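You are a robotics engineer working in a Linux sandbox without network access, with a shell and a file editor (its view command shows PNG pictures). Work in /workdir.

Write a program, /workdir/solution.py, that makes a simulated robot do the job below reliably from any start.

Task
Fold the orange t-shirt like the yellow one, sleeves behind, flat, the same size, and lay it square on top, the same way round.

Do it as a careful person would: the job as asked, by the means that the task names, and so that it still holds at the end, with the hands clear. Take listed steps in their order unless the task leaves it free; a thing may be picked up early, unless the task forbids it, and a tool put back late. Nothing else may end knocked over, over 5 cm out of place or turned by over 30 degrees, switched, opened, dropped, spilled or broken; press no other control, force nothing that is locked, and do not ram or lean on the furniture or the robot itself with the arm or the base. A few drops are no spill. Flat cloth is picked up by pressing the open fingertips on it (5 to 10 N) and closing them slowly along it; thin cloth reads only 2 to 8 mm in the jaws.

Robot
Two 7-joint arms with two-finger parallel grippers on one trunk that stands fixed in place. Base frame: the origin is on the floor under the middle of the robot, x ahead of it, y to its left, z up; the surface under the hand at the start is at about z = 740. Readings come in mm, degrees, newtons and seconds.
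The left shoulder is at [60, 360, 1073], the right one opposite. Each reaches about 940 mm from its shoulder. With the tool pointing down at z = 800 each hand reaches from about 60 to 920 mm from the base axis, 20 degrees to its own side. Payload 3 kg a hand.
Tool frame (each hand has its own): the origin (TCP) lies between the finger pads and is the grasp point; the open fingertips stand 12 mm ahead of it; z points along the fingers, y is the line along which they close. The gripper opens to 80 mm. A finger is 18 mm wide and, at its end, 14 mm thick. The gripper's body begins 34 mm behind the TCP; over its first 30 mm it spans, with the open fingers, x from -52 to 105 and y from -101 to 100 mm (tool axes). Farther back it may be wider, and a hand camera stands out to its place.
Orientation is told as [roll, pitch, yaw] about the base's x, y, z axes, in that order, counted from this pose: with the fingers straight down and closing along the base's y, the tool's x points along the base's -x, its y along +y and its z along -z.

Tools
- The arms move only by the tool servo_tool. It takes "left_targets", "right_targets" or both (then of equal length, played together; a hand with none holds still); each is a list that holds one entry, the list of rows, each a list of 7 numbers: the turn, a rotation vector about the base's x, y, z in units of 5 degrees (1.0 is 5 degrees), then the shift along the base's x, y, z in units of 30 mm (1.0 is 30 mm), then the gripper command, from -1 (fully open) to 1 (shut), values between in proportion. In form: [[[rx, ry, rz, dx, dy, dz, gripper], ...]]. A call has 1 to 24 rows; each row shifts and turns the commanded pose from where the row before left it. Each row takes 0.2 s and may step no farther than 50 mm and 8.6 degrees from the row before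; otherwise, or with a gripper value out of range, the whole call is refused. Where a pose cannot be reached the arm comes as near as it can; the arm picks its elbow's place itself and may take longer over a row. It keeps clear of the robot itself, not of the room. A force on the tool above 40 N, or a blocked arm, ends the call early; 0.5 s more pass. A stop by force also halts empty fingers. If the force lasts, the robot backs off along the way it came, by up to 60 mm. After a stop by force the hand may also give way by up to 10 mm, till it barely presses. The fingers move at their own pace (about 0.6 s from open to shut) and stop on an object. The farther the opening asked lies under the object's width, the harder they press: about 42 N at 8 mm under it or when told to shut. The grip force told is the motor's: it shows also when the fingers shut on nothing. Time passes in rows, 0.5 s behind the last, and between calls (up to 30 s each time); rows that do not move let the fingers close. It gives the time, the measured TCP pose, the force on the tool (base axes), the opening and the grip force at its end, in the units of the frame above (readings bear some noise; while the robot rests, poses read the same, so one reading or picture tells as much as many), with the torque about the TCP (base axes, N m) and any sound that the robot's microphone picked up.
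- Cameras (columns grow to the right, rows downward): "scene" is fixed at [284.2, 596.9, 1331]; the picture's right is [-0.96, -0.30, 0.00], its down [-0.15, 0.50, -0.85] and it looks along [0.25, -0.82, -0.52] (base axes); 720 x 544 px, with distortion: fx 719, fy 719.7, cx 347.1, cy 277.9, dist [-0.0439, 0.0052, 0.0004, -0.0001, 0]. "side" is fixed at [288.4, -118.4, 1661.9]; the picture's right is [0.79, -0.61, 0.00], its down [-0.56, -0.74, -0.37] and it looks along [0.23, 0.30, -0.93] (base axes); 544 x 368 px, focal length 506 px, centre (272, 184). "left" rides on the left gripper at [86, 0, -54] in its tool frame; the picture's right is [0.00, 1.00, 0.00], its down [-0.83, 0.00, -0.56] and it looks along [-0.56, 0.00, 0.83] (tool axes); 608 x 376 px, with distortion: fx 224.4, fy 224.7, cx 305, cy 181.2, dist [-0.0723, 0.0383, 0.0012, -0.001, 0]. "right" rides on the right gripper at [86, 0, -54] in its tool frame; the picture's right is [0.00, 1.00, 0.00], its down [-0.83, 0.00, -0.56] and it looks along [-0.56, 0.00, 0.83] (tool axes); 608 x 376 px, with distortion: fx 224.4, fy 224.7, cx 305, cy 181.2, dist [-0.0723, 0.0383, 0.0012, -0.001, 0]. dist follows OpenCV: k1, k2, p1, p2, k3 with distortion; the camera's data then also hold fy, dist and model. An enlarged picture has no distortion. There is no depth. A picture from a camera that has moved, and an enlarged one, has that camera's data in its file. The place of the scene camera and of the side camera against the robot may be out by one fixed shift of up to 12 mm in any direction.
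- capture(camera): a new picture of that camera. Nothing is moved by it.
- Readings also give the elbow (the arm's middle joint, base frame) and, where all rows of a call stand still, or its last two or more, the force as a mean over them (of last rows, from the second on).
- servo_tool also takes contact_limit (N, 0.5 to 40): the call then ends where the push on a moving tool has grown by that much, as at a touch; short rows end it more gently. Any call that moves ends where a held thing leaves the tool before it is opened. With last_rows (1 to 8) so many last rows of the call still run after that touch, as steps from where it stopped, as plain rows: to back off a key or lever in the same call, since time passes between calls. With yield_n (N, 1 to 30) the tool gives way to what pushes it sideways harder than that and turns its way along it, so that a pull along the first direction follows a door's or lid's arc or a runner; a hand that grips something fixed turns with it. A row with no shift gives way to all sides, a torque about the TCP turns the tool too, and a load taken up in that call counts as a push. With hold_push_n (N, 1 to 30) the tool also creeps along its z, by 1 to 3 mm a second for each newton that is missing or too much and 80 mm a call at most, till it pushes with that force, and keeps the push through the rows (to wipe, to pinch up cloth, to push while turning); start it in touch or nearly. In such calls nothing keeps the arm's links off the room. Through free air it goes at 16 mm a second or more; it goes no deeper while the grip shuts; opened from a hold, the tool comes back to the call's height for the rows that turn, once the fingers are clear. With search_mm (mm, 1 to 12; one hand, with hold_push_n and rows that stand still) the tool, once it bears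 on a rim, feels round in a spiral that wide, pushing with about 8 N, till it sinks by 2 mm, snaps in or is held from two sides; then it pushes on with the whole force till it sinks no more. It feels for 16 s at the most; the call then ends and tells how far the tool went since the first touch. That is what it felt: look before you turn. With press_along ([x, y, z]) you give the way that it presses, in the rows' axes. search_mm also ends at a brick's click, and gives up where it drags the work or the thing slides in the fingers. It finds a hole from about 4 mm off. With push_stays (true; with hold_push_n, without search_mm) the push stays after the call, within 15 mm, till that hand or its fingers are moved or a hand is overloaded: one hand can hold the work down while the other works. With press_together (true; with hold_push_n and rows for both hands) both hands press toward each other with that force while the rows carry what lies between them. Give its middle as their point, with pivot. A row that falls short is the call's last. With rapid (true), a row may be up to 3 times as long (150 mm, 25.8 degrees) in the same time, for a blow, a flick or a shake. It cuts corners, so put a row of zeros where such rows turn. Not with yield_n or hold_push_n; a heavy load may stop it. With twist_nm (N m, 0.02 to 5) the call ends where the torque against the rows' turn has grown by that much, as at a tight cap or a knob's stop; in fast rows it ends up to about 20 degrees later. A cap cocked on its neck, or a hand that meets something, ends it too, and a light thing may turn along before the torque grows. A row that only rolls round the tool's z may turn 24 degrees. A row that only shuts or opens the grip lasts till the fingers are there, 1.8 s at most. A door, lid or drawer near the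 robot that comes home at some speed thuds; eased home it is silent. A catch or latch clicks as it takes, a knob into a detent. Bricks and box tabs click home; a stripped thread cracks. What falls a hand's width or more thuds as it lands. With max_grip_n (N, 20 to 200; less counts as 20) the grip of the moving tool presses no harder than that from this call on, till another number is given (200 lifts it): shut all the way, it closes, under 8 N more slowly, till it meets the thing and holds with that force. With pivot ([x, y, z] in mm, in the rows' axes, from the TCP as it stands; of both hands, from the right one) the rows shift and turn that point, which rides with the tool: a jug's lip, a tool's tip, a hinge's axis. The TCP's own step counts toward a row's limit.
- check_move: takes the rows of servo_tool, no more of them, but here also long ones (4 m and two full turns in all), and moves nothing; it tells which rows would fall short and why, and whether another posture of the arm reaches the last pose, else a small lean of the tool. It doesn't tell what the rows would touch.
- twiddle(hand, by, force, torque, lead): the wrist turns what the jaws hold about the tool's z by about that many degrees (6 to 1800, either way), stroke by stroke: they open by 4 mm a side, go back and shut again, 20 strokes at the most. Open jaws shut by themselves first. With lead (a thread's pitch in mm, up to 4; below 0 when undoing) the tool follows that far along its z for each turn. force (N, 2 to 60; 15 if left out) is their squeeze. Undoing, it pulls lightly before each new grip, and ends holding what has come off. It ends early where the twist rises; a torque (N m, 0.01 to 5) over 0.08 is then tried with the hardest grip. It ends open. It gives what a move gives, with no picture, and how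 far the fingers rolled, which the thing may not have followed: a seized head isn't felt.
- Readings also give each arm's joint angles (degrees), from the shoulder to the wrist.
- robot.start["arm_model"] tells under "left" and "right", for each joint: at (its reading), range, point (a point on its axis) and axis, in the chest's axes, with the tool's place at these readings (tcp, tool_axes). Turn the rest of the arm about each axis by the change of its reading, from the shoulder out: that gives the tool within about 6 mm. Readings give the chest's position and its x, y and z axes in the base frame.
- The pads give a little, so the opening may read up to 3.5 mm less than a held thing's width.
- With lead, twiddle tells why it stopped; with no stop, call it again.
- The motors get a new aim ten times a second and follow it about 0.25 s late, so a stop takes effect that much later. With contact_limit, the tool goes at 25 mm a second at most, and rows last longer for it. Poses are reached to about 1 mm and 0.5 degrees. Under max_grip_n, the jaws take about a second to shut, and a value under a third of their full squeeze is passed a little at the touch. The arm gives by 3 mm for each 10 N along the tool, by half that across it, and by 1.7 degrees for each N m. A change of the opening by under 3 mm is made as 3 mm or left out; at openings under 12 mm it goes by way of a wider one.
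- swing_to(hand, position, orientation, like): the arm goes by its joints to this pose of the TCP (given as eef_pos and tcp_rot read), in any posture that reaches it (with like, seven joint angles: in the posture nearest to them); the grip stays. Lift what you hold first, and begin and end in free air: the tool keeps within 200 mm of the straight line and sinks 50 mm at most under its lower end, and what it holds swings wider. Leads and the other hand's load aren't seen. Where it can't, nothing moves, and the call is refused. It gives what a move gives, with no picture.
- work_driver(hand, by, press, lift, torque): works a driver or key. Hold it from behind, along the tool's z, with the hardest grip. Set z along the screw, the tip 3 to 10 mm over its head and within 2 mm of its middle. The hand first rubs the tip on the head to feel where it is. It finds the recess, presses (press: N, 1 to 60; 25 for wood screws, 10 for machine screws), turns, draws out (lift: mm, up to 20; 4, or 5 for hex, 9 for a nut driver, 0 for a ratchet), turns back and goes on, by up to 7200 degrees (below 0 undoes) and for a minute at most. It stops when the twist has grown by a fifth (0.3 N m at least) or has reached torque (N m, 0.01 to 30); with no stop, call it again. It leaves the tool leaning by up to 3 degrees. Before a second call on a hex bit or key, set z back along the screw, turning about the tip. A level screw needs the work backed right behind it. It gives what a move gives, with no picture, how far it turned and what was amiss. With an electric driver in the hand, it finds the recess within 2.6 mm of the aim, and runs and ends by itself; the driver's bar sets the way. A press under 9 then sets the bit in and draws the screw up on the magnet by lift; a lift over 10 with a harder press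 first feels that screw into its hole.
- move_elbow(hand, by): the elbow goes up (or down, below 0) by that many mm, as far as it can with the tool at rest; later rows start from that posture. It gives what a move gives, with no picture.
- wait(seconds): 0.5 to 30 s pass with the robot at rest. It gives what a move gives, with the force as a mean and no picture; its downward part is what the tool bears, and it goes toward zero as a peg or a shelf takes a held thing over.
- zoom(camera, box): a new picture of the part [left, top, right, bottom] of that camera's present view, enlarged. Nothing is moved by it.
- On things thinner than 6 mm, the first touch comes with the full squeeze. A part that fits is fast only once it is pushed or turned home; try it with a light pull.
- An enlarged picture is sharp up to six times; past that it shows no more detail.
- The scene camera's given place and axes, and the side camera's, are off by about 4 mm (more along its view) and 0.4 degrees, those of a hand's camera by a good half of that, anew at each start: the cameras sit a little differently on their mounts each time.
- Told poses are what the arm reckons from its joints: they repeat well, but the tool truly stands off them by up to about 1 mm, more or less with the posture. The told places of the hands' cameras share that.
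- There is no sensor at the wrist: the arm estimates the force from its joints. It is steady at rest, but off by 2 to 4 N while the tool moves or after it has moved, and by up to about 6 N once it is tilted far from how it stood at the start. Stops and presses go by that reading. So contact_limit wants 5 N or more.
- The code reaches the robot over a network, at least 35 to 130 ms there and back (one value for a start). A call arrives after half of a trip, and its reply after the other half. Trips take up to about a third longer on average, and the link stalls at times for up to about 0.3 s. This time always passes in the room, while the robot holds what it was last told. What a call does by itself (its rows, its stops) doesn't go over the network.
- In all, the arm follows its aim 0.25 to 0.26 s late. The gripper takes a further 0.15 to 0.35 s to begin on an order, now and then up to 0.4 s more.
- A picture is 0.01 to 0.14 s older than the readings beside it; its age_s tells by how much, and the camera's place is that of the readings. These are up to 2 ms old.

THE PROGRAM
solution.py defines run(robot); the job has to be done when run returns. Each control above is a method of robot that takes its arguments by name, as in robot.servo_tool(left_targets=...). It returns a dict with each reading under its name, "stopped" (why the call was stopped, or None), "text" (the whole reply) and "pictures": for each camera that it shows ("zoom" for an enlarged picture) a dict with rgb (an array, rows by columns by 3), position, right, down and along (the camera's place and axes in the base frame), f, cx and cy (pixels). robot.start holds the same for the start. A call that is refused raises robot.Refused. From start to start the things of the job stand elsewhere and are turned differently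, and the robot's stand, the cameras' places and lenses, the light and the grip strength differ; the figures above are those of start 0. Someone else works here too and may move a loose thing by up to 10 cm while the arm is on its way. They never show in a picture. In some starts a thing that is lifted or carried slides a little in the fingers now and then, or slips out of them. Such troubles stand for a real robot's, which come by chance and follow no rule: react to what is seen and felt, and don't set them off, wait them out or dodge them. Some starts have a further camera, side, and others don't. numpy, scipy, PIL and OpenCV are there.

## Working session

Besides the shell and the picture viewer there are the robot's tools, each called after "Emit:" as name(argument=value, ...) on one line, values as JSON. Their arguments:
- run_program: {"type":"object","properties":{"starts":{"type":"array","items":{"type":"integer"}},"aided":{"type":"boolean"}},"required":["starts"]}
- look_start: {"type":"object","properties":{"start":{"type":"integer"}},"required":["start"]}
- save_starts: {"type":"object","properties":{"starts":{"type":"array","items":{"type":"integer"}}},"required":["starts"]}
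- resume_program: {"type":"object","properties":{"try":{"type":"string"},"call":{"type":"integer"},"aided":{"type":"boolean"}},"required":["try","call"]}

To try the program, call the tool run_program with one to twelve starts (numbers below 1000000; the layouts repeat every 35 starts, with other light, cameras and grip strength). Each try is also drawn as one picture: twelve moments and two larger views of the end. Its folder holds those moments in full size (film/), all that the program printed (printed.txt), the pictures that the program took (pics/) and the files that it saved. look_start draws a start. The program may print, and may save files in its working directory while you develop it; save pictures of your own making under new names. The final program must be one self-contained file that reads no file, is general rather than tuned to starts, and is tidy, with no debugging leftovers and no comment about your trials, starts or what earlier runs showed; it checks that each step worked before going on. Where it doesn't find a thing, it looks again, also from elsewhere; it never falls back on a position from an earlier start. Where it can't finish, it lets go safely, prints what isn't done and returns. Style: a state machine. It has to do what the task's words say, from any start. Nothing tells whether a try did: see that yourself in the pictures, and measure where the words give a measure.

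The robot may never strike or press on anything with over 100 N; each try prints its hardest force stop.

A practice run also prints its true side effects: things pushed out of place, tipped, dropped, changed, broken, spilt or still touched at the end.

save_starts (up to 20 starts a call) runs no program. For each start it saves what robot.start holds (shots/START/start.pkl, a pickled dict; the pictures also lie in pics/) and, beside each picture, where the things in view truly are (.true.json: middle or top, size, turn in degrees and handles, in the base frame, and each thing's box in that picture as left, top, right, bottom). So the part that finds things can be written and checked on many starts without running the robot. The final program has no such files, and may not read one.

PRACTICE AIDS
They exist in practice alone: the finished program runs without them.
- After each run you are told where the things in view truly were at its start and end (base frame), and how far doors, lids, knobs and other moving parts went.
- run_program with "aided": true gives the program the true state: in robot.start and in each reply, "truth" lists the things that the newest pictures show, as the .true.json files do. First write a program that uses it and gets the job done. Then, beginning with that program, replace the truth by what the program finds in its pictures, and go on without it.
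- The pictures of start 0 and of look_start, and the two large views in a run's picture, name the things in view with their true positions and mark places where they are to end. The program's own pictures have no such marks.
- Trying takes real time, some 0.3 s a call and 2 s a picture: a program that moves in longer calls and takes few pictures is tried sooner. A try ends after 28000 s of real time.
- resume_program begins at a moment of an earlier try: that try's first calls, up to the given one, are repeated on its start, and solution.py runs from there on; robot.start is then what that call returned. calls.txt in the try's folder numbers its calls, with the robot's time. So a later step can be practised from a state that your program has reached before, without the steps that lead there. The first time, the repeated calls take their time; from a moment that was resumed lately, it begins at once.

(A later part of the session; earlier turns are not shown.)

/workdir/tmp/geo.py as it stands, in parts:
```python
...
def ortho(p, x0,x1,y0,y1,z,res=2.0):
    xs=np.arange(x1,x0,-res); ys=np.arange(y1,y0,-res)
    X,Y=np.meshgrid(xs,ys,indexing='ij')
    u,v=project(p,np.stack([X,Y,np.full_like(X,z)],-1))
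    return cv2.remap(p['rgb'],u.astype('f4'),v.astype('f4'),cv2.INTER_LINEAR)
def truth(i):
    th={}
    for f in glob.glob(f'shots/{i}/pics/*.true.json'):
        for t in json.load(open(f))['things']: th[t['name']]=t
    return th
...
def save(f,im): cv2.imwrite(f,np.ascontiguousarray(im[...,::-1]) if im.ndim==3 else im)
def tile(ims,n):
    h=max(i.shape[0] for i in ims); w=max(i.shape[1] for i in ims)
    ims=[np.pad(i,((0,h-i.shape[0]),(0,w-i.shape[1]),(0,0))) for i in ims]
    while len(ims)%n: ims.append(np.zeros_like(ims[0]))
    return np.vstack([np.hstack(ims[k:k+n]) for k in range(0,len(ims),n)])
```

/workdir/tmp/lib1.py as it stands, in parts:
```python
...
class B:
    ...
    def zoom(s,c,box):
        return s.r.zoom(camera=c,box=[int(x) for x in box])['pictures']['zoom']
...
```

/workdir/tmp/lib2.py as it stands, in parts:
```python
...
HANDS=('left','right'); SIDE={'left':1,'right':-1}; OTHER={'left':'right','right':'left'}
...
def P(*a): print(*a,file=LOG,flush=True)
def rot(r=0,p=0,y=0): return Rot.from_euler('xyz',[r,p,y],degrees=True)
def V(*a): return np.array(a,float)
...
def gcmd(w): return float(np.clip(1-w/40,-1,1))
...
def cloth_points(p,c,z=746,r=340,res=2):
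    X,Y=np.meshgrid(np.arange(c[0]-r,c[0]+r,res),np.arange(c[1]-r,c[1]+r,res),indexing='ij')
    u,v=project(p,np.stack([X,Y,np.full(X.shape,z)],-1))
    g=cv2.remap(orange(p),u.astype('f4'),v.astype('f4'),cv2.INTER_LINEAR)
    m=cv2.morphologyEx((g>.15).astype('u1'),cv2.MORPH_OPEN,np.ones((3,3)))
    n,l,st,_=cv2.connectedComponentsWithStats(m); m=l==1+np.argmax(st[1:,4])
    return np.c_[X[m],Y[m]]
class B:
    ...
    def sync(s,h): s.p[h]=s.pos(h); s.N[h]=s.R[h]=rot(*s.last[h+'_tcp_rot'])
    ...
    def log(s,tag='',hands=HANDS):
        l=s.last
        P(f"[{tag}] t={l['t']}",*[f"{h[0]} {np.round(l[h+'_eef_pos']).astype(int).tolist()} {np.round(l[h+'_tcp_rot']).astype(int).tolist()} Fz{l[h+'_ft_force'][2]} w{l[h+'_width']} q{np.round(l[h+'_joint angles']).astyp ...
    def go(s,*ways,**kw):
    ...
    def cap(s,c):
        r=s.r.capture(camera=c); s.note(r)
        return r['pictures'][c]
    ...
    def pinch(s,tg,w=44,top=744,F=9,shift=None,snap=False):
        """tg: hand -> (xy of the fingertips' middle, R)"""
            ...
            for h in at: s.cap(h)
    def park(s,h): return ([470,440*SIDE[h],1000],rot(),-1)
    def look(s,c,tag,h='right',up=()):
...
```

View /workdir/tmp/a.png

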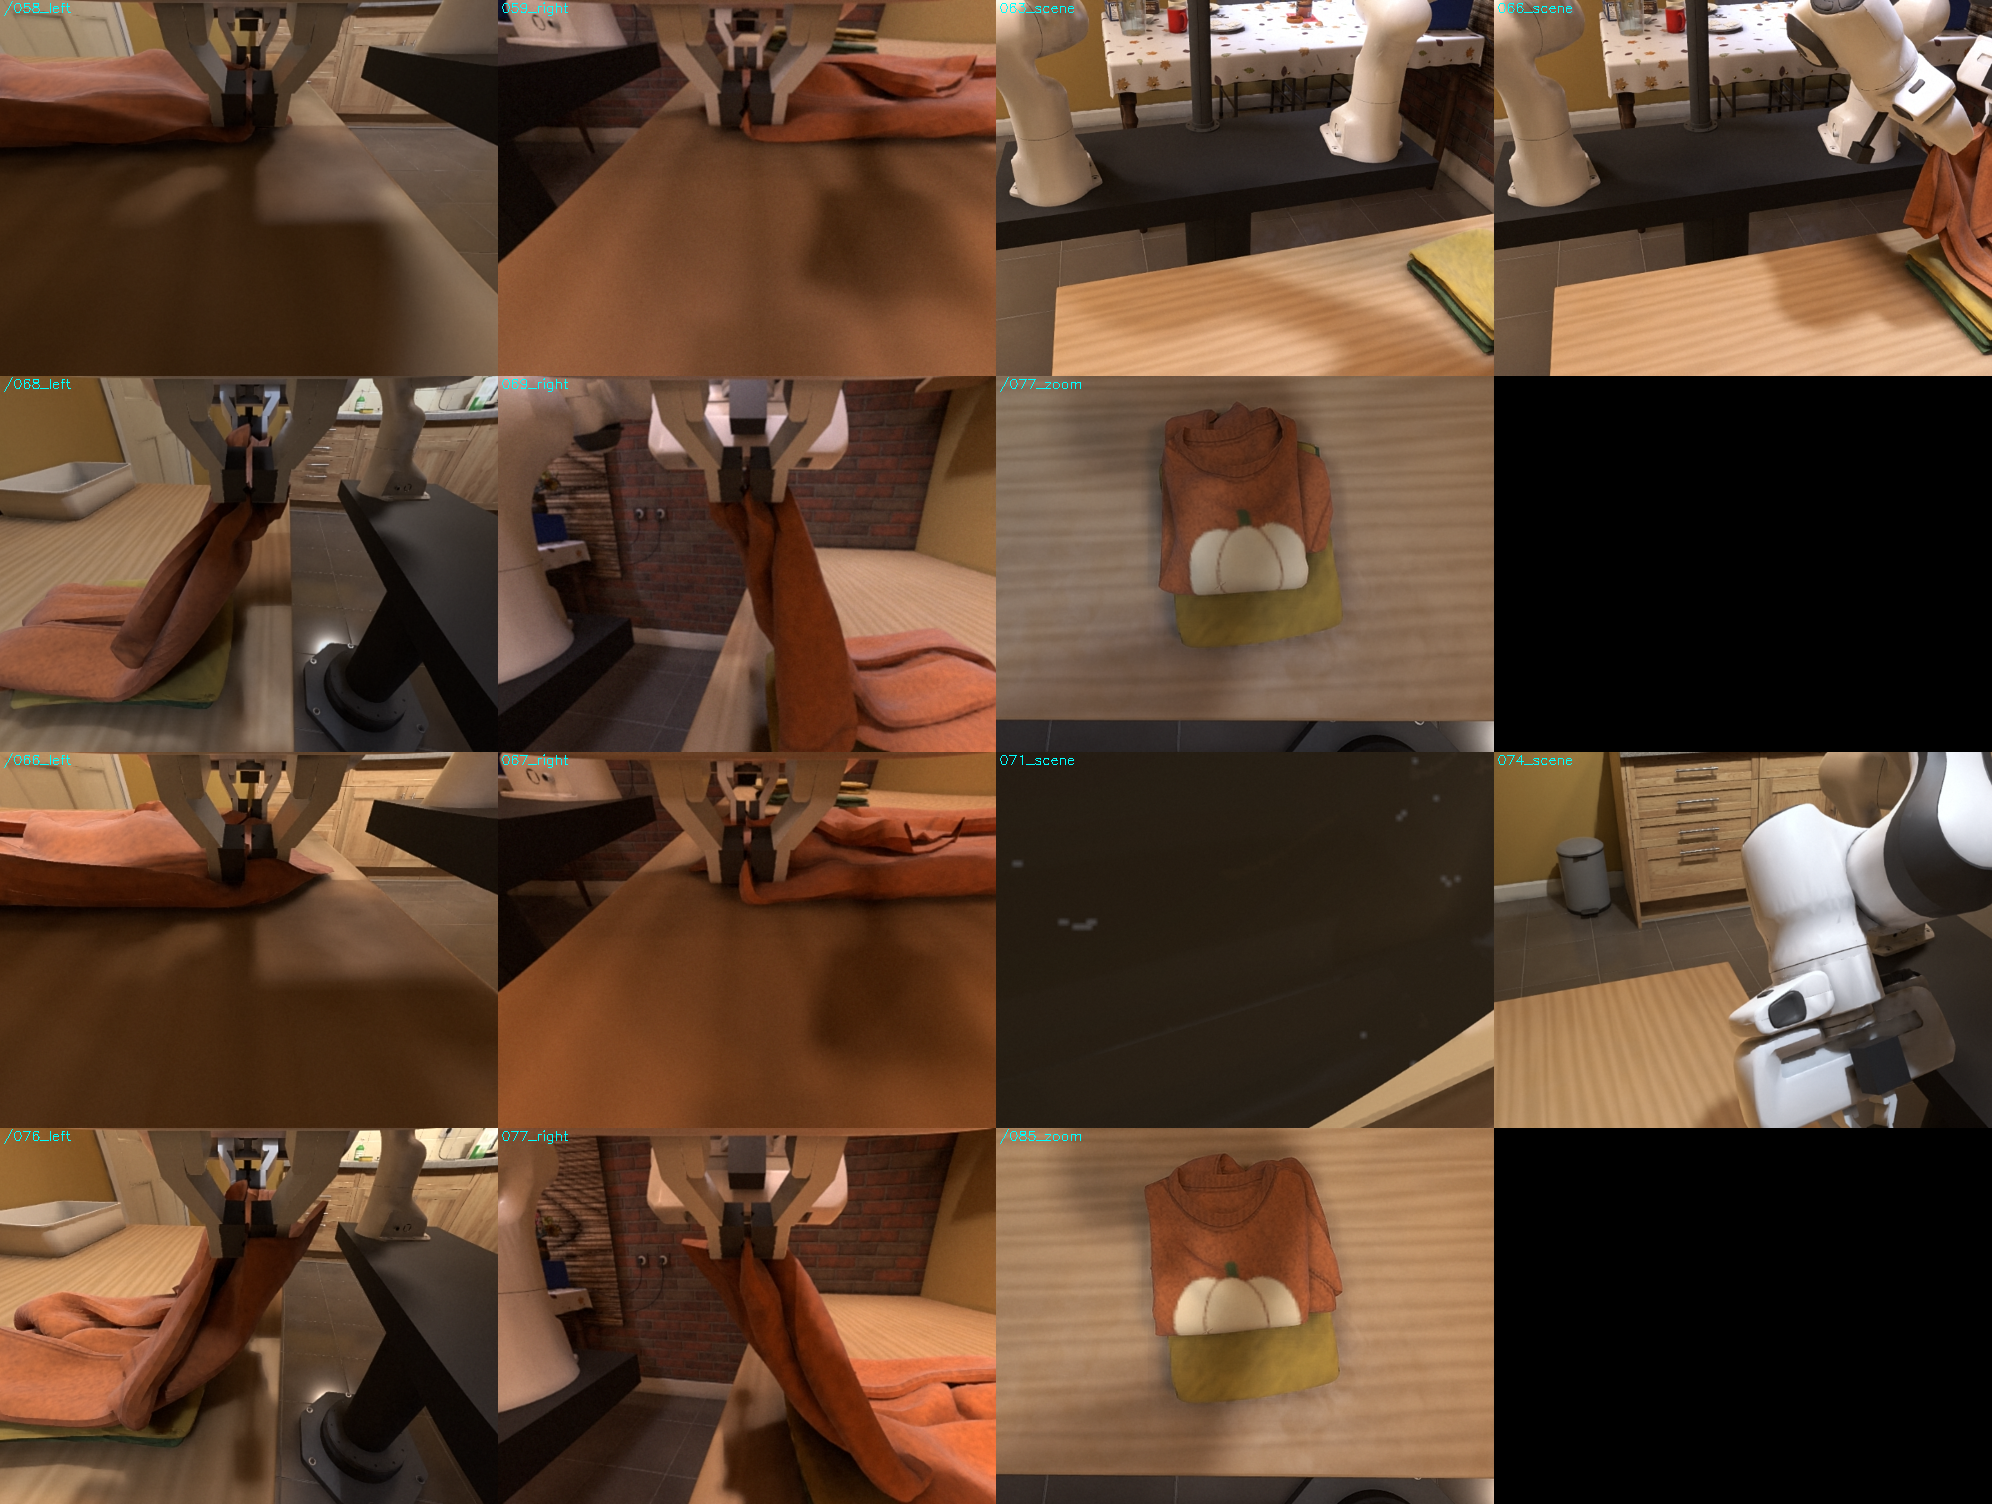

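```bash
cd /workdir; grep -o '^\[[a-z]*\] t=[0-9.]*\|[lr] \[[^]]*\] \[[^]]*\]\|q\[[^]]*\]\|^look [a-zA-Z0-9]*\|^!!.\{90\}' runs/011_start4/log.txt | tr '\n' ' ' | sed 's/\[pinched\][^q]*q[^]]*\]//g; s/\[down\]/\n&/g; s/look/\n&/g' | cut -c1-260 | head -24; grep -n capture runs/011_start249/calls.txt | tr '\n' ';'; sed -n 40,52p runs/011_start249/calls.txt | cut -c1-80
```

```text
[down] t=5.1 r [612, -48, 756] [0, 0, 0] q[21, 43, 9, 106, -12, 32, 37]  [lift] t=12.3 l [520, 160, 1010] [0, -50, -90] q[36, -4, -25, 139, 63, 55, -122] r [520, -121, 1390] [0, 0, 90] q[11, 4, 17, 66, -1, 111, -62] [gripped] t=18.3 l [554, -103, 946] [0, -70,
look D 
[down] t=35.1 l [646, -106, 754] [0, 0, -131] q[49, 63, -15, 69, 18, 50, -100] r [454, -326, 756] [0, 0, 49] q[-2, 22, 4, 153, -14, 6, -34]  r [454, -325, 756] [0, 0, 49] q[-2, 22, 4, 153, -14, 5, -34] 
look F1 
[down] t=57.9 r [758, -162, 754] [0, 0, -3] q[17, 57, -2, 79, 2, 44, 18]  
[down] t=74.6 l [770, 26, 754] [0, -2, -3] q[40, 74, -28, 53, 31, 58, 11]  
look side1 
[down] t=93.9 r [489, -130, 754] [-1, 0, 45] q[23, 28, 4, 137, -9, 14, -10]  
[down] t=108.8 l [434, 2, 755] [-1, 0, -15] q[65, 33, -18, 130, 30, 20, 7]  
look side2 !! ['left hand out of reach, approached as far as the arm can: row 2 (row 2: joint 1 at its  
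[down] t=127.4 l [757, 11, 842] [0, -18, -93] q[164, -92, -95, 65, -77, 72, -47] r [747, -161, 816] [0, -18, 87] q[10, 46, 5, 90, 22, 41, -90]  r [748, -161, 816] [0, -18, 87] q[10, 46, 5, 90, 22, 41, -90] [over] t=136.1 l [639, 402, 1156] [0, -18, -82] q[108,
look placed 
5:5 11.8 s capture;7:7 13.2 s capture;12:12 25.8 s capture;19:19 49.2 s capture;30:30 85.0 s capture;37:37 97.6 s capture;43:43 106.1 s capture;44:44 106.1 s capture;47:47 113.2 s capture;48:48 113.2 s capture;50:50 116.7 s capture;51:51 116.7 s capture;52:52 116.8 s capture;53:53 116.8 s capture;59:59 131.3 s capture;40 103.9 s servo_tool
41 104.7 s servo_tool
42 106.0 s servo_tool
43 106.1 s capture
44 106.1 s capture
45 111.6 s servo_tool
46 113.2 s servo_tool
47 113.2 s capture
48 113.2 s capture
49 116.6 s servo_tool
50 116.7 s capture
51 116.7 s capture
52 116.8 s capture
```

```bash
cd /workdir; python3 - <<'E'
s=open('tmp/lib2.py').read()
s=s.replace("return ([470,440*SIDE[h],1000],rot(),-1)","return ([600,470*SIDE[h],930],rot(),-1)")
open('tmp/lib2.py','w').write(s)
E
cat > tmp/x12.py <<'E'
#    mode gu gd w
VAR=[(2,68,14,50),(2,68,22,64),(6,68,35,50),(2,68,6,60)]
def run(robot):
    b=B(robot); P('real start',time.time())
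    var=(int(re.search(r'(\d+)_',os.path.basename(os.getcwd())).group(1))-12)%4
    mode,gu,gd,gw=VAR[var]; P(var,VAR[var]); C=[610,-75]
    pts=cloth_points(robot.start['pictures']['right'],C)
    c,_,an=cv2.minAreaRect(pts.astype('f4')); an=np.radians((an+45)%90-45); d=V(np.cos(an),np.sin(an)); u=V(-d[1],d[0]); top=V(*c)-d*215
    def W(q): return top+u*q[0]+d*q[1]
    def UD(p): return np.stack([(p[...,:2]-top)@u,(p[...,:2]-top)@d],-1)
    q=UD(pts); hd=np.max(q[abs(q[:,0])<60,1]); cd=np.min(q[abs(q[:,0])<60,1]); um=0; P('hem d',hd,'collar d',cd)
    def RR(h,a,t=18): return rot(0,0,a-90*SIDE[h])*rot(0,-t,0)
    a=np.degrees(an)
    def pair(uu,dd,z,**kw): return {**{h:([*W(V(um+SIDE[h]*uu,dd)),z],RR(h,a)) for h in HANDS},**kw}
    def grab(uu,dd,w,top,F=9):
        b.go(pair(130,dd,900)); b.pinch({h:(W(V(um+SIDE[h]*uu,dd)),RR(h,a)) for h in HANDS},w,top,F,snap=True)
    def grip(w): return {h:(None,None,gcmd(w)) for h in HANDS}
    ya=8; pd=V(np.cos(np.radians(ya)),np.sin(np.radians(ya))); pu=V(-pd[1],pd[0]); pc=V(559,317)
    def on(s,z,uu=gu+2,t=30,**kw): return {**{h:([*(pc+pd*s+pu*SIDE[h]*uu),z],RR(h,ya,18 if h=='left' else t)) for h in HANDS},**kw}
    def arc(uu,g,e,step=40): return [pair(uu,g+(e-g)*(1-np.cos(np.radians(ph)))/2,765+.8*abs(g-e)/2*np.sin(np.radians(ph))+10*ph/180,step=step) for ph in (30,60,90,120,150,180)]
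    if mode==2:
        grab(66,hd-17,44,748); e=cd+20+39
        b.go(*arc(68,hd-17,e),grip(30),pair(68,e-50,778,step=25),pair(130,e-55,880))
    else:
        grab(68,cd+28,44,748); e=hd+15-50
        b.go(*arc(70,cd+28,e,49)[1::2],grip(30),pair(70,e+60,780,step=25),pair(130,e+60,880))
    pts=b.look([560,-75],'packet'); q=UD(pts); m=q[abs(q[:,0])<60,1]; P('packet d',m.min(),m.max())
    f=m.max() if mode==2 else m.min(); sg=1 if mode==2 else -1
    k=q[abs(q[:,1]-(f-sg*30))<15,0]; um=(k.min()+k.max())/2; P('u',k.min(),k.max())
    grab(gu,f-sg*gd,gw,756,12); gm=gd+gw/2; Lh=m.max()-m.min()-gm+12; e=-114+(gm if mode==2 else gd)
    b.go(pair(gu+2,f-sg*60,860),pair(gu+2,f-sg*170,782+Lh+45),on(100,782+Lh+40),on(140,782+Lh+25),dict(left=(),n=3)); b.log('over'); b.cap('left'); b.cap('right')
    b.go(on(e+8,826,step=30),on(e,816),grip(30)); b.log('laid')
    if mode==2: b.go(on(e-gm-20,820,step=20),on(e-gm-25,880,uu=gu+30))
    else: b.go(on(e-5,880,uu=gu+10))
    b.go(dict(right=([520,-50,950],rot(0,0,45))))
    b.look(pc,'placed','left'); b.r.zoom(camera='left',box=[170,20,440,220]); P(b.T); P('real end',time.time())
E
cat tmp/lib2.py tmp/x12.py > solution.py; python3 -c "import ast;ast.parse(open('solution.py').read())"
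```

```text
(no output)
```

Emit:
resume_program(try="011_start249", call=37, aided=true)

```text
start 249: the program ran to its end; ended at 153 s after 31 calls; force stops 1, the hardest at 40 N; side effects: none; picture: runs/012_start249/film.png
truly, at the start (base frame, mm): orange t-shirt middle [546.0, -100.0, 768.0], its own corners (two of the hem, then the upper outer ends) [[538.0, -57.0, 742.0], [543.0, -127.0, 741.0], [605.0, -62.0, 751.0], [557.0, -21.0, 741.0]], the middle of its top edge [566.0, -37.0, 754.0], 19% lying open; folded yellow t-shirt middle [559.0, 317.0, 771.0], turned -82.0 degrees; folded green t-shirt middle [572.0, 316.0, 750.0], turned -85.0 degrees
truly, at the end (base frame, mm): orange t-shirt middle [612.0, -67.0, 748.0], its own corners (two of the hem, then the upper outer ends) [[836.0, -14.0, 749.0], [834.0, -99.0, 757.0], [492.0, -16.0, 746.0], [533.0, -126.0, 761.0]], the middle of its top edge [414.0, -78.0, 742.0], 51% lying open; folded yellow t-shirt middle [559.0, 317.0, 771.0], turned -82.0 degrees; folded green t-shirt middle [572.0, 316.0, 750.0], turned -85.0 degrees
```

Emit:
resume_program(try="011_start249", call=37, aided=true)

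```text
start 249: the program ran to its end; ended at 155 s after 28 calls; force stops 1, the hardest at 44 N; side effects: none; picture: runs/013_start249/film.png
truly, at the start (base frame, mm): orange t-shirt middle [546.0, -100.0, 768.0], its own corners (two of the hem, then the upper outer ends) [[538.0, -57.0, 742.0], [543.0, -127.0, 741.0], [605.0, -62.0, 751.0], [557.0, -21.0, 741.0]], the middle of its top edge [566.0, -37.0, 754.0], 19% lying open; folded yellow t-shirt middle [559.0, 317.0, 771.0], turned -82.0 degrees; folded green t-shirt middle [572.0, 316.0, 750.0], turned -85.0 degrees
truly, at the end (base frame, mm): orange t-shirt middle [627.0, 276.0, 790.0], its own corners (two of the hem, then the upper outer ends) [[586.0, 237.0, 827.0], [432.0, 276.0, 773.0], [700.0, 319.0, 775.0], [675.0, 382.0, 751.0]], the middle of its top edge [702.0, 237.0, 742.0], 27% lying open; folded yellow t-shirt middle [559.0, 317.0, 771.0], turned -82.0 degrees; folded green t-shirt middle [572.0, 316.0, 750.0], turned -85.0 degrees
```

Emit:
resume_program(try="011_start249", call=37, aided=true)

```text
start 249: the program ran to its end; ended at 148 s after 26 calls; force stops 0; side effects: none; picture: runs/014_start249/film.png
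truly, at the start (base frame, mm): orange t-shirt middle [546.0, -100.0, 768.0], its own corners (two of the hem, then the upper outer ends) [[538.0, -57.0, 742.0], [543.0, -127.0, 741.0], [605.0, -62.0, 751.0], [557.0, -21.0, 741.0]], the middle of its top edge [566.0, -37.0, 754.0], 19% lying open; folded yellow t-shirt middle [559.0, 317.0, 771.0], turned -82.0 degrees; folded green t-shirt middle [572.0, 316.0, 750.0], turned -85.0 degrees
truly, at the end (base frame, mm): orange t-shirt middle [540.0, 323.0, 796.0], its own corners (two of the hem, then the upper outer ends) [[610.0, 381.0, 796.0], [614.0, 309.0, 796.0], [579.0, 378.0, 812.0], [571.0, 375.0, 792.0]], the middle of its top edge [645.0, 323.0, 783.0], 25% lying open; folded yellow t-shirt middle [559.0, 317.0, 771.0], turned -82.0 degrees; folded green t-shirt middle [572.0, 316.0, 750.0], turned -85.0 degrees
```

```bash
cd /workdir; ls runs | tail -3; for d in runs/01[234]*; do sed 's/ q\[[^]]*\]//g' $d/log.txt | grep -v "^\[down\|^{" | cut -c1-170; done
```

```text
012_start249
013_start249
014_start249
real start 1798168421.5500448
0 (2, 68, 14, 50)
hem d 436.5811543682752 collar d -6.633825535256516
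!! ['stops so far: 1, the hardest at 40 N', 'stopped in row 6 (right hand): the force on the tool passed its limit at 40 N (the readings are from after the stop); the com
[pinched] t=108.6 l [832, 11, 780] [9, -42, -89] Fz-0.5 w0.0 r [836, -136, 795] [-3, -33, 93] Fz8.3 w0.0
posture right [-99.1, -33.0, 105.9, 83.9, 34.3, 102.4, 7.8]
  -> [21.3, 14.6, 5.7, 85.7, 6.4, 93.8, 26.8]
look packet t 123.8 real 71 own [[835, -13, 748], [834, -99, 757], [492, -16, 746], [533, -126, 761]] neck [414.0, -78.0, 742.0] top 768.0
packet d -6.633825535256516 434.5818465296061
u -91.36309418768741 89.3638117760457
[pinched] t=133.7 l [833, 12, 770] [12, -41, -89] Fz12.0 w0.0 r [839, -139, 791] [-6, -33, 93] Fz14.8 w0.0
[over] t=140.5 l [688, 406, 1222] [0, -18, -82] Fz-0.1 w0.0 r [707, 267, 1221] [-40, -52, 108] Fz-0.2 w0.0
[laid] t=145.2 l [475, 377, 818] [0, -18, -82] Fz-0.7 w30.0 r [493, 238, 816] [0, -30, 98] Fz-0.7 w30.0
look placed t 153.2 real 174 own [[836, -14, 749], [834, -99, 757], [492, -16, 746], [533, -126, 761]] neck [414.0, -78.0, 742.0] top 768.0
real end 1798168596.6786067
real start 1798168653.7649899
1 (2, 68, 22, 64)
hem d 435.9859361274956 collar d -6.0193451839640515
!! ['stops so far: 1, the hardest at 44 N', 'stopped in row 7 (right hand): the force on the tool passed its limit at 44 N (the readings are from after the stop); the com
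[pinched] t=105.8 l [831, 8, 769] [12, -41, -89] Fz6.9 w0.0 r [840, -136, 782] [-11, -32, 95] Fz7.5 w0.0
posture right [-100.0, -30.3, 108.7, 84.7, 32.1, 100.3, 9.8]
  -> [19.4, 14.1, 7.7, 86.5, 5.9, 92.7, 27.5]
look packet t 120.3 real 65 own [[836, -14, 748], [834, -99, 757], [492, -16, 746], [533, -126, 761]] neck [414.0, -78.0, 742.0] top 768.0
packet d -6.319303521934974 435.9859361274956
u -89.23760472185819 92.90376628896485
[pinched] t=131.4 l [826, 10, 769] [8, -41, -89] Fz10.5 w0.0 r [829, -139, 759] [-2, -36, 91] Fz9.1 w4.8
[over] t=138.5 l [687, 406, 1206] [0, -19, -82] Fz0.4 w0.0 r [707, 268, 1206] [-37, -51, 107] Fz-1.5 w4.4
[laid] t=147.4 l [489, 378, 816] [0, -18, -82] Fz1.8 w30.0 r [509, 239, 816] [0, -30, 98] Fz-0.4 w30.2
look placed t 154.9 real 315 own [[586, 237, 827], [432, 276, 773], [700, 319, 775], [675, 382, 751]] neck [702.0, 237.0, 742.0] top 835.0
real end 1798168969.9757442
real start 1798169035.6075814
2 (6, 68, 35, 50)
hem d 435.9859361274956 collar d -6.0193451839640515
[pinched] t=106.3 l [435, -1, 758] [0, -18, -89] Fz8.5 w3.6 r [438, -144, 758] [0, -18, 91] Fz9.1 w4.4
!! ['left hand out of reach, approached as far as the arm can: row 11 (row 11: joint 1, 2 at its end (1 is at the shoulder); short by 21.0 mm and 1.0 degrees)']
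posture left [93.7, -63.6, -93.0, 120.5, -68.5, 74.5, 31.0]
  -> [6.9, 12.3, -18.4, 126.0, 5.3, 42.2, -14.6]
look packet t 117.1 real 82 own [[819, -10, 749], [815, -93, 752], [765, -7, 770], [767, -5, 751]] neck [846.0, -72.0, 742.0] top 778.0
packet d 220.4825317407915 448.15091332694504
u -88.83766026013802 93.60366909340978
[pinched] t=127.8 l [668, 7, 762] [0, -18, -89] Fz9.8 w8.0 r [671, -136, 762] [-1, -18, 91] Fz5.5 w6.9
[over] t=133.4 l [688, 407, 986] [0, -18, -82] Fz-0.5 w7.6 r [708, 268, 988] [-20, -41, 100] Fz-1.1 w6.5
[laid] t=141.1 l [471, 377, 815] [0, -18, -82] Fz-0.1 w29.6 r [491, 238, 816] [0, -30, 98] Fz-0.5 w30.4
look placed t 147.9 real 292 own [[610, 381, 796], [614, 309, 796], [579, 378, 812], [571, 375, 792]] neck [645.0, 323.0, 783.0] top 827.0
real end 1798169329.219452
```

```bash
cd /workdir; cat > tmp/rp.py <<'E'
import sys; sys.path.insert(0,'/workdir/tmp')
from geo import *
ims=[]
for d in sys.argv[2:]:
    for f in sorted(glob.glob(f'runs/{d}*/pics/*.png'))[eval('slice('+sys.argv[1]+')')]:
        im=cv2.imread(f)[...,::-1]
        if 'scene' in f or 'side' in f: im=cv2.resize(im,(498,376))
        else: im=im[::-1,::-1][:376,55:553]
        im=im.copy(); cv2.putText(im,d+f[-13:-4],(3,12),0,.45,(0,255,255)); ims.append(im)
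save('tmp/a.png',tile(ims,4))
E
python3 tmp/rp.py '-9,None' 014
```

```text
(no output)
```

View /workdir/tmp/a.png

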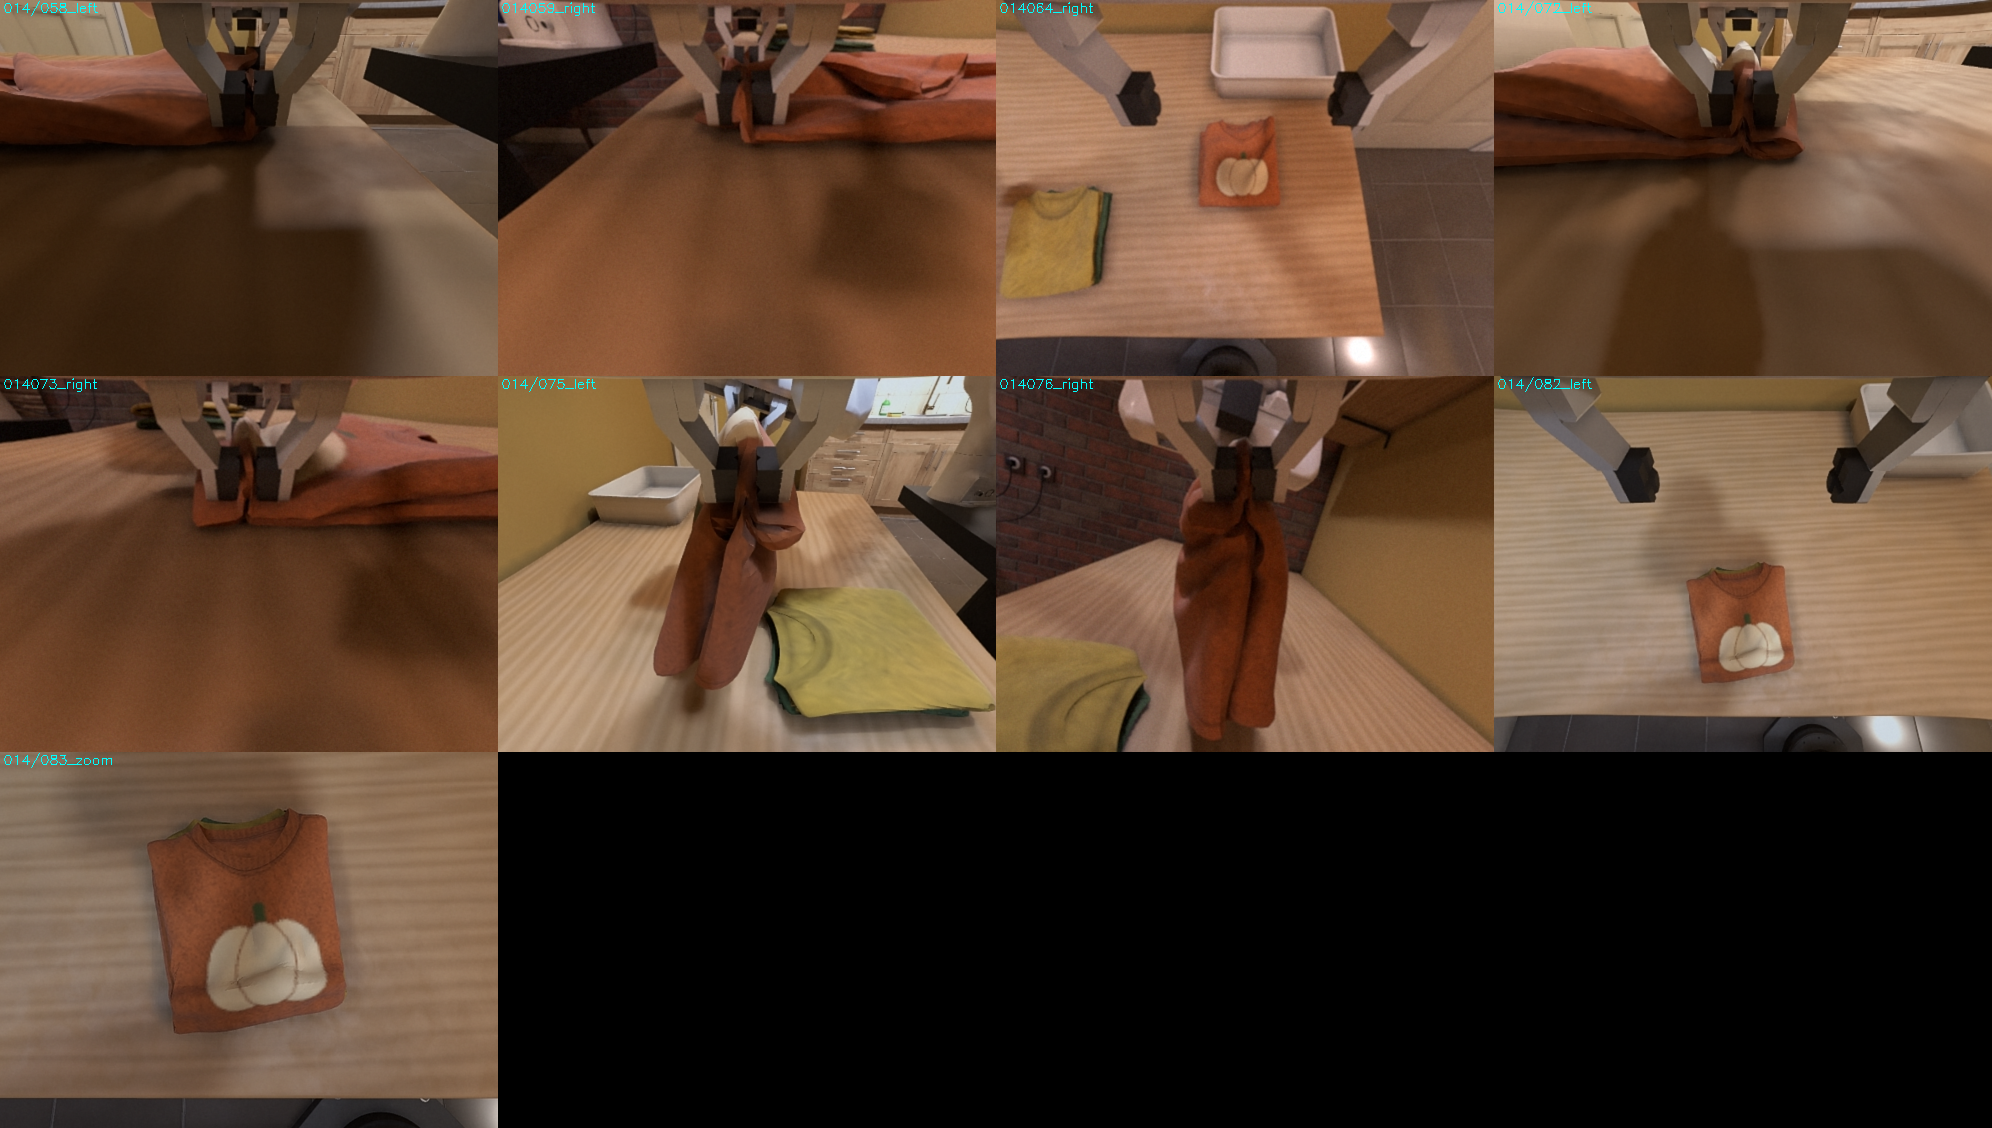

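```bash
cd /workdir; python3 - <<'E'
import sys; sys.path.insert(0,'tmp')
from geo import *
print({(truth(i)['folded yellow t-shirt']['centre'][2],tuple(truth(i)['folded yellow t-shirt']['size'])) for i in range(40)})
E
cat > tmp/x15.py <<'E'
def run(robot):
    b=B(robot); out={}
    for k in HANDS:
        b.last=robot.swing_to(hand=k,position=[540,240*SIDE[k],1230],orientation=[0,20,0],like=[-45,25,50,100,-20,100,0]); b.sync(k)
    b.log('s1'); out['s']=[b.cap(h) for h in HANDS]
    b.go({h:([600,240*SIDE[h],1250],rot(0,0,0)) for h in HANDS}); b.log('s2'); out['s']+=[b.cap(h) for h in HANDS]
    out['T']=b.T; out['Y']=b.Y
    c=b.Y['centre']; b.go(dict(left=([c[0]+40,c[1],1030],rot(0,22,0)),right=b.park('right'))); b.log('pile'); out['pile']=b.cap('left')
    c=b.T['centre']; b.go(dict(right=([c[0]+30,c[1],1030],rot(0,16,0)),left=b.park('left'))); b.log('heap'); out['heap']=b.cap('right')
    b.go({h:([250,150*SIDE[h],900],rot(0,0,-90*SIDE[h])) for h in HANDS}); b.log('near')
    b.go({h:([250,150*SIDE[h],1190],) for h in HANDS}); b.log('nearhigh')
    b.go({h:([850,150*SIDE[h],1150],) for h in HANDS}); b.log('farhigh')
    pickle.dump(out,open('survey.pkl','wb'))
E
cat tmp/lib2.py tmp/x15.py > solution.py
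```

```text
{(771.0, (189.0, 229.0, 21.0))}
```

Emit:
run_program(starts=[0,2,5,8,9,13,14,20,23,26,27,28], aided=true)

```text
start 0: the program ran to its end; ended at 22 s after 14 calls; force stops 0; side effects: none; picture: runs/015_start0/film.png
truly, at the start (base frame, mm): orange t-shirt middle [540.0, 55.0, 768.0], its own corners (two of the hem, then the upper outer ends) [[545.0, 98.0, 742.0], [528.0, 29.0, 741.0], [608.0, 72.0, 751.0], [575.0, 125.0, 741.0]], the middle of its top edge [578.0, 108.0, 754.0], 19% lying open; folded yellow t-shirt middle [542.0, 304.0, 771.0], turned -78.0 degrees; folded green t-shirt middle [555.0, 305.0, 750.0], turned -81.0 degrees
truly, at the end (base frame, mm): orange t-shirt middle [540.0, 55.0, 768.0], its own corners (two of the hem, then the upper outer ends) [[545.0, 98.0, 742.0], [528.0, 29.0, 741.0], [608.0, 72.0, 751.0], [575.0, 125.0, 741.0]], the middle of its top edge [578.0, 108.0, 754.0], 19% lying open; washing basket middle [995.0, -55.0, 780.0], turned -90.0 degrees

start 2: the program ran to its end; ended at 23 s after 14 calls; force stops 0; side effects: none; picture: runs/015_start2/film.png
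truly, at the start (base frame, mm): orange t-shirt middle [580.0, -239.0, 768.0], its own corners (two of the hem, then the upper outer ends) [[594.0, -198.0, 742.0], [563.0, -261.0, 741.0], [649.0, -236.0, 751.0], [629.0, -177.0, 741.0]], the middle of its top edge [628.0, -195.0, 754.0], 19% lying open; folded yellow t-shirt middle [566.0, 64.0, 771.0], turned -100.0 degrees; folded green t-shirt middle [575.0, 50.0, 750.0], turned -103.0 degrees
truly, at the end (base frame, mm): orange t-shirt middle [580.0, -239.0, 768.0], its own corners (two of the hem, then the upper outer ends) [[594.0, -198.0, 742.0], [563.0, -261.0, 741.0], [649.0, -236.0, 751.0], [629.0, -177.0, 741.0]], the middle of its top edge [628.0, -195.0, 754.0], 19% lying open

start 5: the program ran to its end; ended at 23 s after 14 calls; force stops 0; side effects: none; picture: runs/015_start5/film.png
truly, at the start (base frame, mm): orange t-shirt middle [394.0, 129.0, 768.0], its own corners (two of the hem, then the upper outer ends) [[395.0, 172.0, 742.0], [385.0, 103.0, 741.0], [460.0, 153.0, 751.0], [422.0, 203.0, 741.0]], the middle of its top edge [427.0, 186.0, 754.0], 19% lying open; folded yellow t-shirt middle [467.0, 397.0, 771.0], turned -90.0 degrees; folded green t-shirt middle [478.0, 389.0, 750.0], turned -92.0 degrees
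truly, at the end (base frame, mm): orange t-shirt middle [394.0, 129.0, 768.0], its own corners (two of the hem, then the upper outer ends) [[395.0, 172.0, 742.0], [385.0, 103.0, 741.0], [460.0, 153.0, 751.0], [422.0, 203.0, 741.0]], the middle of its top edge [427.0, 186.0, 754.0], 19% lying open; washing basket middle [895.0, 45.0, 780.0], turned -90.0 degrees

start 8: the program ran to its end; ended at 21 s after 14 calls; force stops 0; side effects: none; picture: runs/015_start8/film.png
truly, at the start (base frame, mm): orange t-shirt middle [485.0, 56.0, 768.0], its own corners (two of the hem, then the upper outer ends) [[480.0, 99.0, 742.0], [480.0, 28.0, 741.0], [547.0, 88.0, 751.0], [503.0, 133.0, 741.0]], the middle of its top edge [510.0, 116.0, 754.0], 20% lying open; folded yellow t-shirt middle [429.0, 457.0, 771.0], turned -89.0 degrees; folded green t-shirt middle [440.0, 449.0, 750.0], turned -91.0 degrees
truly, at the end (base frame, mm): orange t-shirt middle [485.0, 56.0, 768.0], its own corners (two of the hem, then the upper outer ends) [[480.0, 99.0, 742.0], [480.0, 28.0, 741.0], [547.0, 88.0, 751.0], [503.0, 133.0, 741.0]], the middle of its top edge [510.0, 116.0, 754.0], 20% lying open; washing basket middle [895.0, -5.0, 780.0], turned -90.0 degrees

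start 9: the program ran to its end; ended at 22 s after 14 calls; force stops 0; side effects: none; picture: runs/015_start9/film.png
truly, at the start (base frame, mm): orange t-shirt middle [369.0, 9.0, 768.0], its own corners (two of the hem, then the upper outer ends) [[375.0, 52.0, 742.0], [356.0, -16.0, 741.0], [437.0, 24.0, 751.0], [406.0, 79.0, 741.0]], the middle of its top edge [408.0, 61.0, 754.0], 19% lying open; folded yellow t-shirt middle [457.0, 344.0, 771.0], turned -63.0 degrees; folded green t-shirt middle [469.0, 339.0, 750.0], turned -66.0 degrees; washing basket middle [895.0, -5.0, 780.0], turned -90.0 degrees
truly, at the end (base frame, mm): orange t-shirt middle [369.0, 9.0, 768.0], its own corners (two of the hem, then the upper outer ends) [[375.0, 52.0, 742.0], [356.0, -16.0, 741.0], [437.0, 24.0, 751.0], [406.0, 79.0, 741.0]], the middle of its top edge [408.0, 61.0, 754.0], 19% lying open; washing basket middle [895.0, -5.0, 780.0], turned -90.0 degrees

start 13: the program ran to its end; ended at 23 s after 14 calls; force stops 0; side effects: none; picture: runs/015_start13/film.png
truly, at the start (base frame, mm): orange t-shirt middle [434.0, 33.0, 768.0], its own corners (two of the hem, then the upper outer ends) [[452.0, 72.0, 742.0], [415.0, 12.0, 741.0], [503.0, 29.0, 751.0], [489.0, 90.0, 741.0]], the middle of its top edge [486.0, 72.0, 754.0], 19% lying open; folded yellow t-shirt middle [380.0, 409.0, 771.0], turned -76.0 degrees; folded green t-shirt middle [393.0, 410.0, 750.0], turned -78.0 degrees
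truly, at the end (base frame, mm): orange t-shirt middle [434.0, 33.0, 768.0], its own corners (two of the hem, then the upper outer ends) [[452.0, 72.0, 742.0], [415.0, 12.0, 741.0], [503.0, 29.0, 751.0], [489.0, 90.0, 741.0]], the middle of its top edge [486.0, 72.0, 754.0], 19% lying open; washing basket middle [895.0, -55.0, 780.0], turned -90.0 degrees

start 14: the program ran to its end; ended at 22 s after 14 calls; force stops 0; side effects: none; picture: runs/015_start14/film.png
truly, at the start (base frame, mm): orange t-shirt middle [516.0, 67.0, 768.0], its own corners (two of the hem, then the upper outer ends) [[536.0, 106.0, 742.0], [497.0, 47.0, 741.0], [586.0, 61.0, 751.0], [573.0, 122.0, 741.0]], the middle of its top edge [570.0, 105.0, 754.0], 19% lying open; folded yellow t-shirt middle [560.0, 478.0, 771.0], turned -81.0 degrees; folded green t-shirt middle [573.0, 478.0, 750.0], turned -83.0 degrees
truly, at the end (base frame, mm): orange t-shirt middle [516.0, 67.0, 768.0], its own corners (two of the hem, then the upper outer ends) [[536.0, 106.0, 742.0], [497.0, 47.0, 741.0], [586.0, 61.0, 751.0], [573.0, 122.0, 741.0]], the middle of its top edge [570.0, 105.0, 754.0], 19% lying open

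start 20: the program ran to its end; ended at 23 s after 14 calls; force stops 0; side effects: none; picture: runs/015_start20/film.png
truly, at the start (base frame, mm): orange t-shirt middle [641.0, 45.0, 768.0], its own corners (two of the hem, then the upper outer ends) [[639.0, 88.0, 742.0], [634.0, 18.0, 741.0], [705.0, 73.0, 751.0], [664.0, 120.0, 741.0]], the middle of its top edge [670.0, 104.0, 754.0], 20% lying open; folded yellow t-shirt middle [650.0, 381.0, 771.0], turned -106.0 degrees; folded green t-shirt middle [657.0, 371.0, 750.0], turned -108.0 degrees
truly, at the end (base frame, mm): orange t-shirt middle [641.0, 45.0, 768.0], its own corners (two of the hem, then the upper outer ends) [[639.0, 88.0, 742.0], [634.0, 18.0, 741.0], [705.0, 73.0, 751.0], [664.0, 120.0, 741.0]], the middle of its top edge [670.0, 104.0, 754.0], 20% lying open

start 23: the program ran to its end; ended at 23 s after 14 calls; force stops 0; side effects: none; picture: runs/015_start23/film.png
truly, at the start (base frame, mm): orange t-shirt middle [611.0, 26.0, 768.0], its own corners (two of the hem, then the upper outer ends) [[649.0, 45.0, 742.0], [583.0, 22.0, 741.0], [662.0, -21.0, 751.0], [689.0, 35.0, 741.0]], the middle of its top edge [676.0, 23.0, 754.0], 20% lying open; folded yellow t-shirt middle [819.0, 236.0, 771.0], turned -126.0 degrees; folded green t-shirt middle [829.0, 226.0, 750.0], turned -128.0 degrees; washing basket middle [877.0, -389.0, 780.0], turned -135.0 degrees
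truly, at the end (base frame, mm): orange t-shirt middle [611.0, 26.0, 768.0], its own corners (two of the hem, then the upper outer ends) [[649.0, 45.0, 742.0], [583.0, 22.0, 741.0], [662.0, -21.0, 751.0], [689.0, 35.0, 741.0]], the middle of its top edge [676.0, 23.0, 754.0], 20% lying open; folded yellow t-shirt middle [819.0, 236.0, 771.0], turned -126.0 degrees; folded green t-shirt middle [829.0, 226.0, 750.0], turned -128.0 degrees

start 26: the program ran to its end; ended at 25 s after 14 calls; force stops 0; side effects: none; picture: runs/015_start26/film.png
truly, at the start (base frame, mm): orange t-shirt middle [681.0, -41.0, 768.0], its own corners (two of the hem, then the upper outer ends) [[679.0, 2.0, 742.0], [674.0, -68.0, 741.0], [745.0, -13.0, 751.0], [704.0, 34.0, 741.0]], the middle of its top edge [710.0, 18.0, 754.0], 19% lying open; folded yellow t-shirt middle [735.0, 319.0, 771.0], turned -107.0 degrees; folded green t-shirt middle [742.0, 309.0, 750.0], turned -110.0 degrees
truly, at the end (base frame, mm): orange t-shirt middle [681.0, -41.0, 768.0], its own corners (two of the hem, then the upper outer ends) [[679.0, 2.0, 742.0], [674.0, -68.0, 741.0], [745.0, -13.0, 751.0], [704.0, 34.0, 741.0]], the middle of its top edge [710.0, 18.0, 754.0], 19% lying open; folded yellow t-shirt middle [735.0, 319.0, 771.0], turned -107.0 degrees; folded green t-shirt middle [742.0, 309.0, 750.0], turned -110.0 degrees

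start 27: the program ran to its end; ended at 20 s after 14 calls; force stops 0; side effects: none; picture: runs/015_start27/film.png
truly, at the start (base frame, mm): orange t-shirt middle [470.0, -13.0, 768.0], its own corners (two of the hem, then the upper outer ends) [[472.0, 30.0, 742.0], [461.0, -39.0, 741.0], [536.0, 10.0, 751.0], [499.0, 61.0, 741.0]], the middle of its top edge [504.0, 43.0, 754.0], 19% lying open; folded yellow t-shirt middle [497.0, 427.0, 771.0], turned -59.0 degrees; folded green t-shirt middle [509.0, 423.0, 750.0], turned -61.0 degrees
truly, at the end (base frame, mm): orange t-shirt middle [470.0, -13.0, 768.0], its own corners (two of the hem, then the upper outer ends) [[472.0, 30.0, 742.0], [461.0, -39.0, 741.0], [536.0, 10.0, 751.0], [499.0, 61.0, 741.0]], the middle of its top edge [504.0, 43.0, 754.0], 19% lying open; washing basket middle [995.0, -55.0, 780.0], turned -90.0 degrees

start 28: the program ran to its end; ended at 23 s after 14 calls; force stops 0; side effects: none; picture: runs/015_start28/film.png
truly, at the start (base frame, mm): orange t-shirt middle [659.0, -3.0, 768.0], its own corners (two of the hem, then the upper outer ends) [[655.0, 40.0, 742.0], [652.0, -31.0, 741.0], [721.0, 27.0, 751.0], [679.0, 73.0, 741.0]], the middle of its top edge [685.0, 56.0, 754.0], 19% lying open; folded yellow t-shirt middle [725.0, 339.0, 771.0], turned -58.0 degrees; folded green t-shirt middle [737.0, 334.0, 750.0], turned -61.0 degrees
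truly, at the end (base frame, mm): orange t-shirt middle [659.0, -3.0, 768.0], its own corners (two of the hem, then the upper outer ends) [[655.0, 40.0, 742.0], [652.0, -31.0, 741.0], [721.0, 27.0, 751.0], [679.0, 73.0, 741.0]], the middle of its top edge [685.0, 56.0, 754.0], 19% lying open; folded yellow t-shirt middle [725.0, 339.0, 771.0], turned -58.0 degrees
```

```bash
cd /workdir; sed 's/ Fz[-0-9.]* w[0-9.]*//g' runs/015_start0/log.txt | cut -c1-200; grep -h '!!' runs/015*/log.txt | cut -c1-160; python3 - <<'E'
import sys; sys.path.insert(0,'tmp')
from geo import *
ims=[]
for s in [0, 2, 5, 8, 9, 13, 14, 20, 23, 26, 27, 28]:
    o=pickle.load(open(f'runs/015_start{s}/survey.pkl','rb'))
    for k in (1,3):
        im=ortho(o['s'][k],100,1200,-700,600,740,4).copy(); cv2.putText(im,str(s),(3,12),0,.45,(0,255,255)); ims.append(im)
save('tmp/a.png',tile(ims,6))
E
```

```text
[s1] t=5.4 l [540, 240, 1230] [0, 20, 0] q[-52, 4, 66, 90, 1, 107, 16] r [540, -240, 1230] [0, 20, 0] q[-53, 5, 68, 90, 1, 107, 16]
[s2] t=6.8 l [600, 240, 1250] [0, 0, 0] q[-52, -1, 64, 93, 1, 88, 12] r [600, -240, 1250] [0, 0, 0] q[-54, -1, 66, 93, 1, 88, 12]
[pile] t=9.4 l [582, 303, 1030] [0, 22, 0] q[-48, 21, 60, 107, -14, 85, 17] r [600, -470, 929] [0, 0, 0] q[-61, 18, 50, 125, -20, 45, 2]
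[heap] t=12.4 l [600, 469, 931] [0, 0, 0] q[-65, 20, 55, 125, -23, 46, 4] r [570, 55, 1028] [0, 16, 0] q[0, 41, 52, 80, -20, 85, 51]
[near] t=15.7 l [250, 149, 901] [0, 0, -90] q[4, -42, 59, 172, 52, 47, -77] r [250, -149, 899] [0, 0, 90] q[-87, 43, 120, 172, -54, 47, -6]
[nearhigh] t=17.7 l [251, 150, 1191] [0, 0, -90] q[1, -61, 28, 142, 24, 95, -72] r [250, -148, 1189] [0, 0, 90] q[-84, 61, 151, 142, -25, 95, -11]
[farhigh] t=21.7 l [851, 149, 1150] [22, -5, -91] q[-2, 45, 33, 52, -27, 66, -66] r [850, -148, 1149] [-21, -5, 91] q[-14, 57, 67, 51, -58, 75, -58]
```

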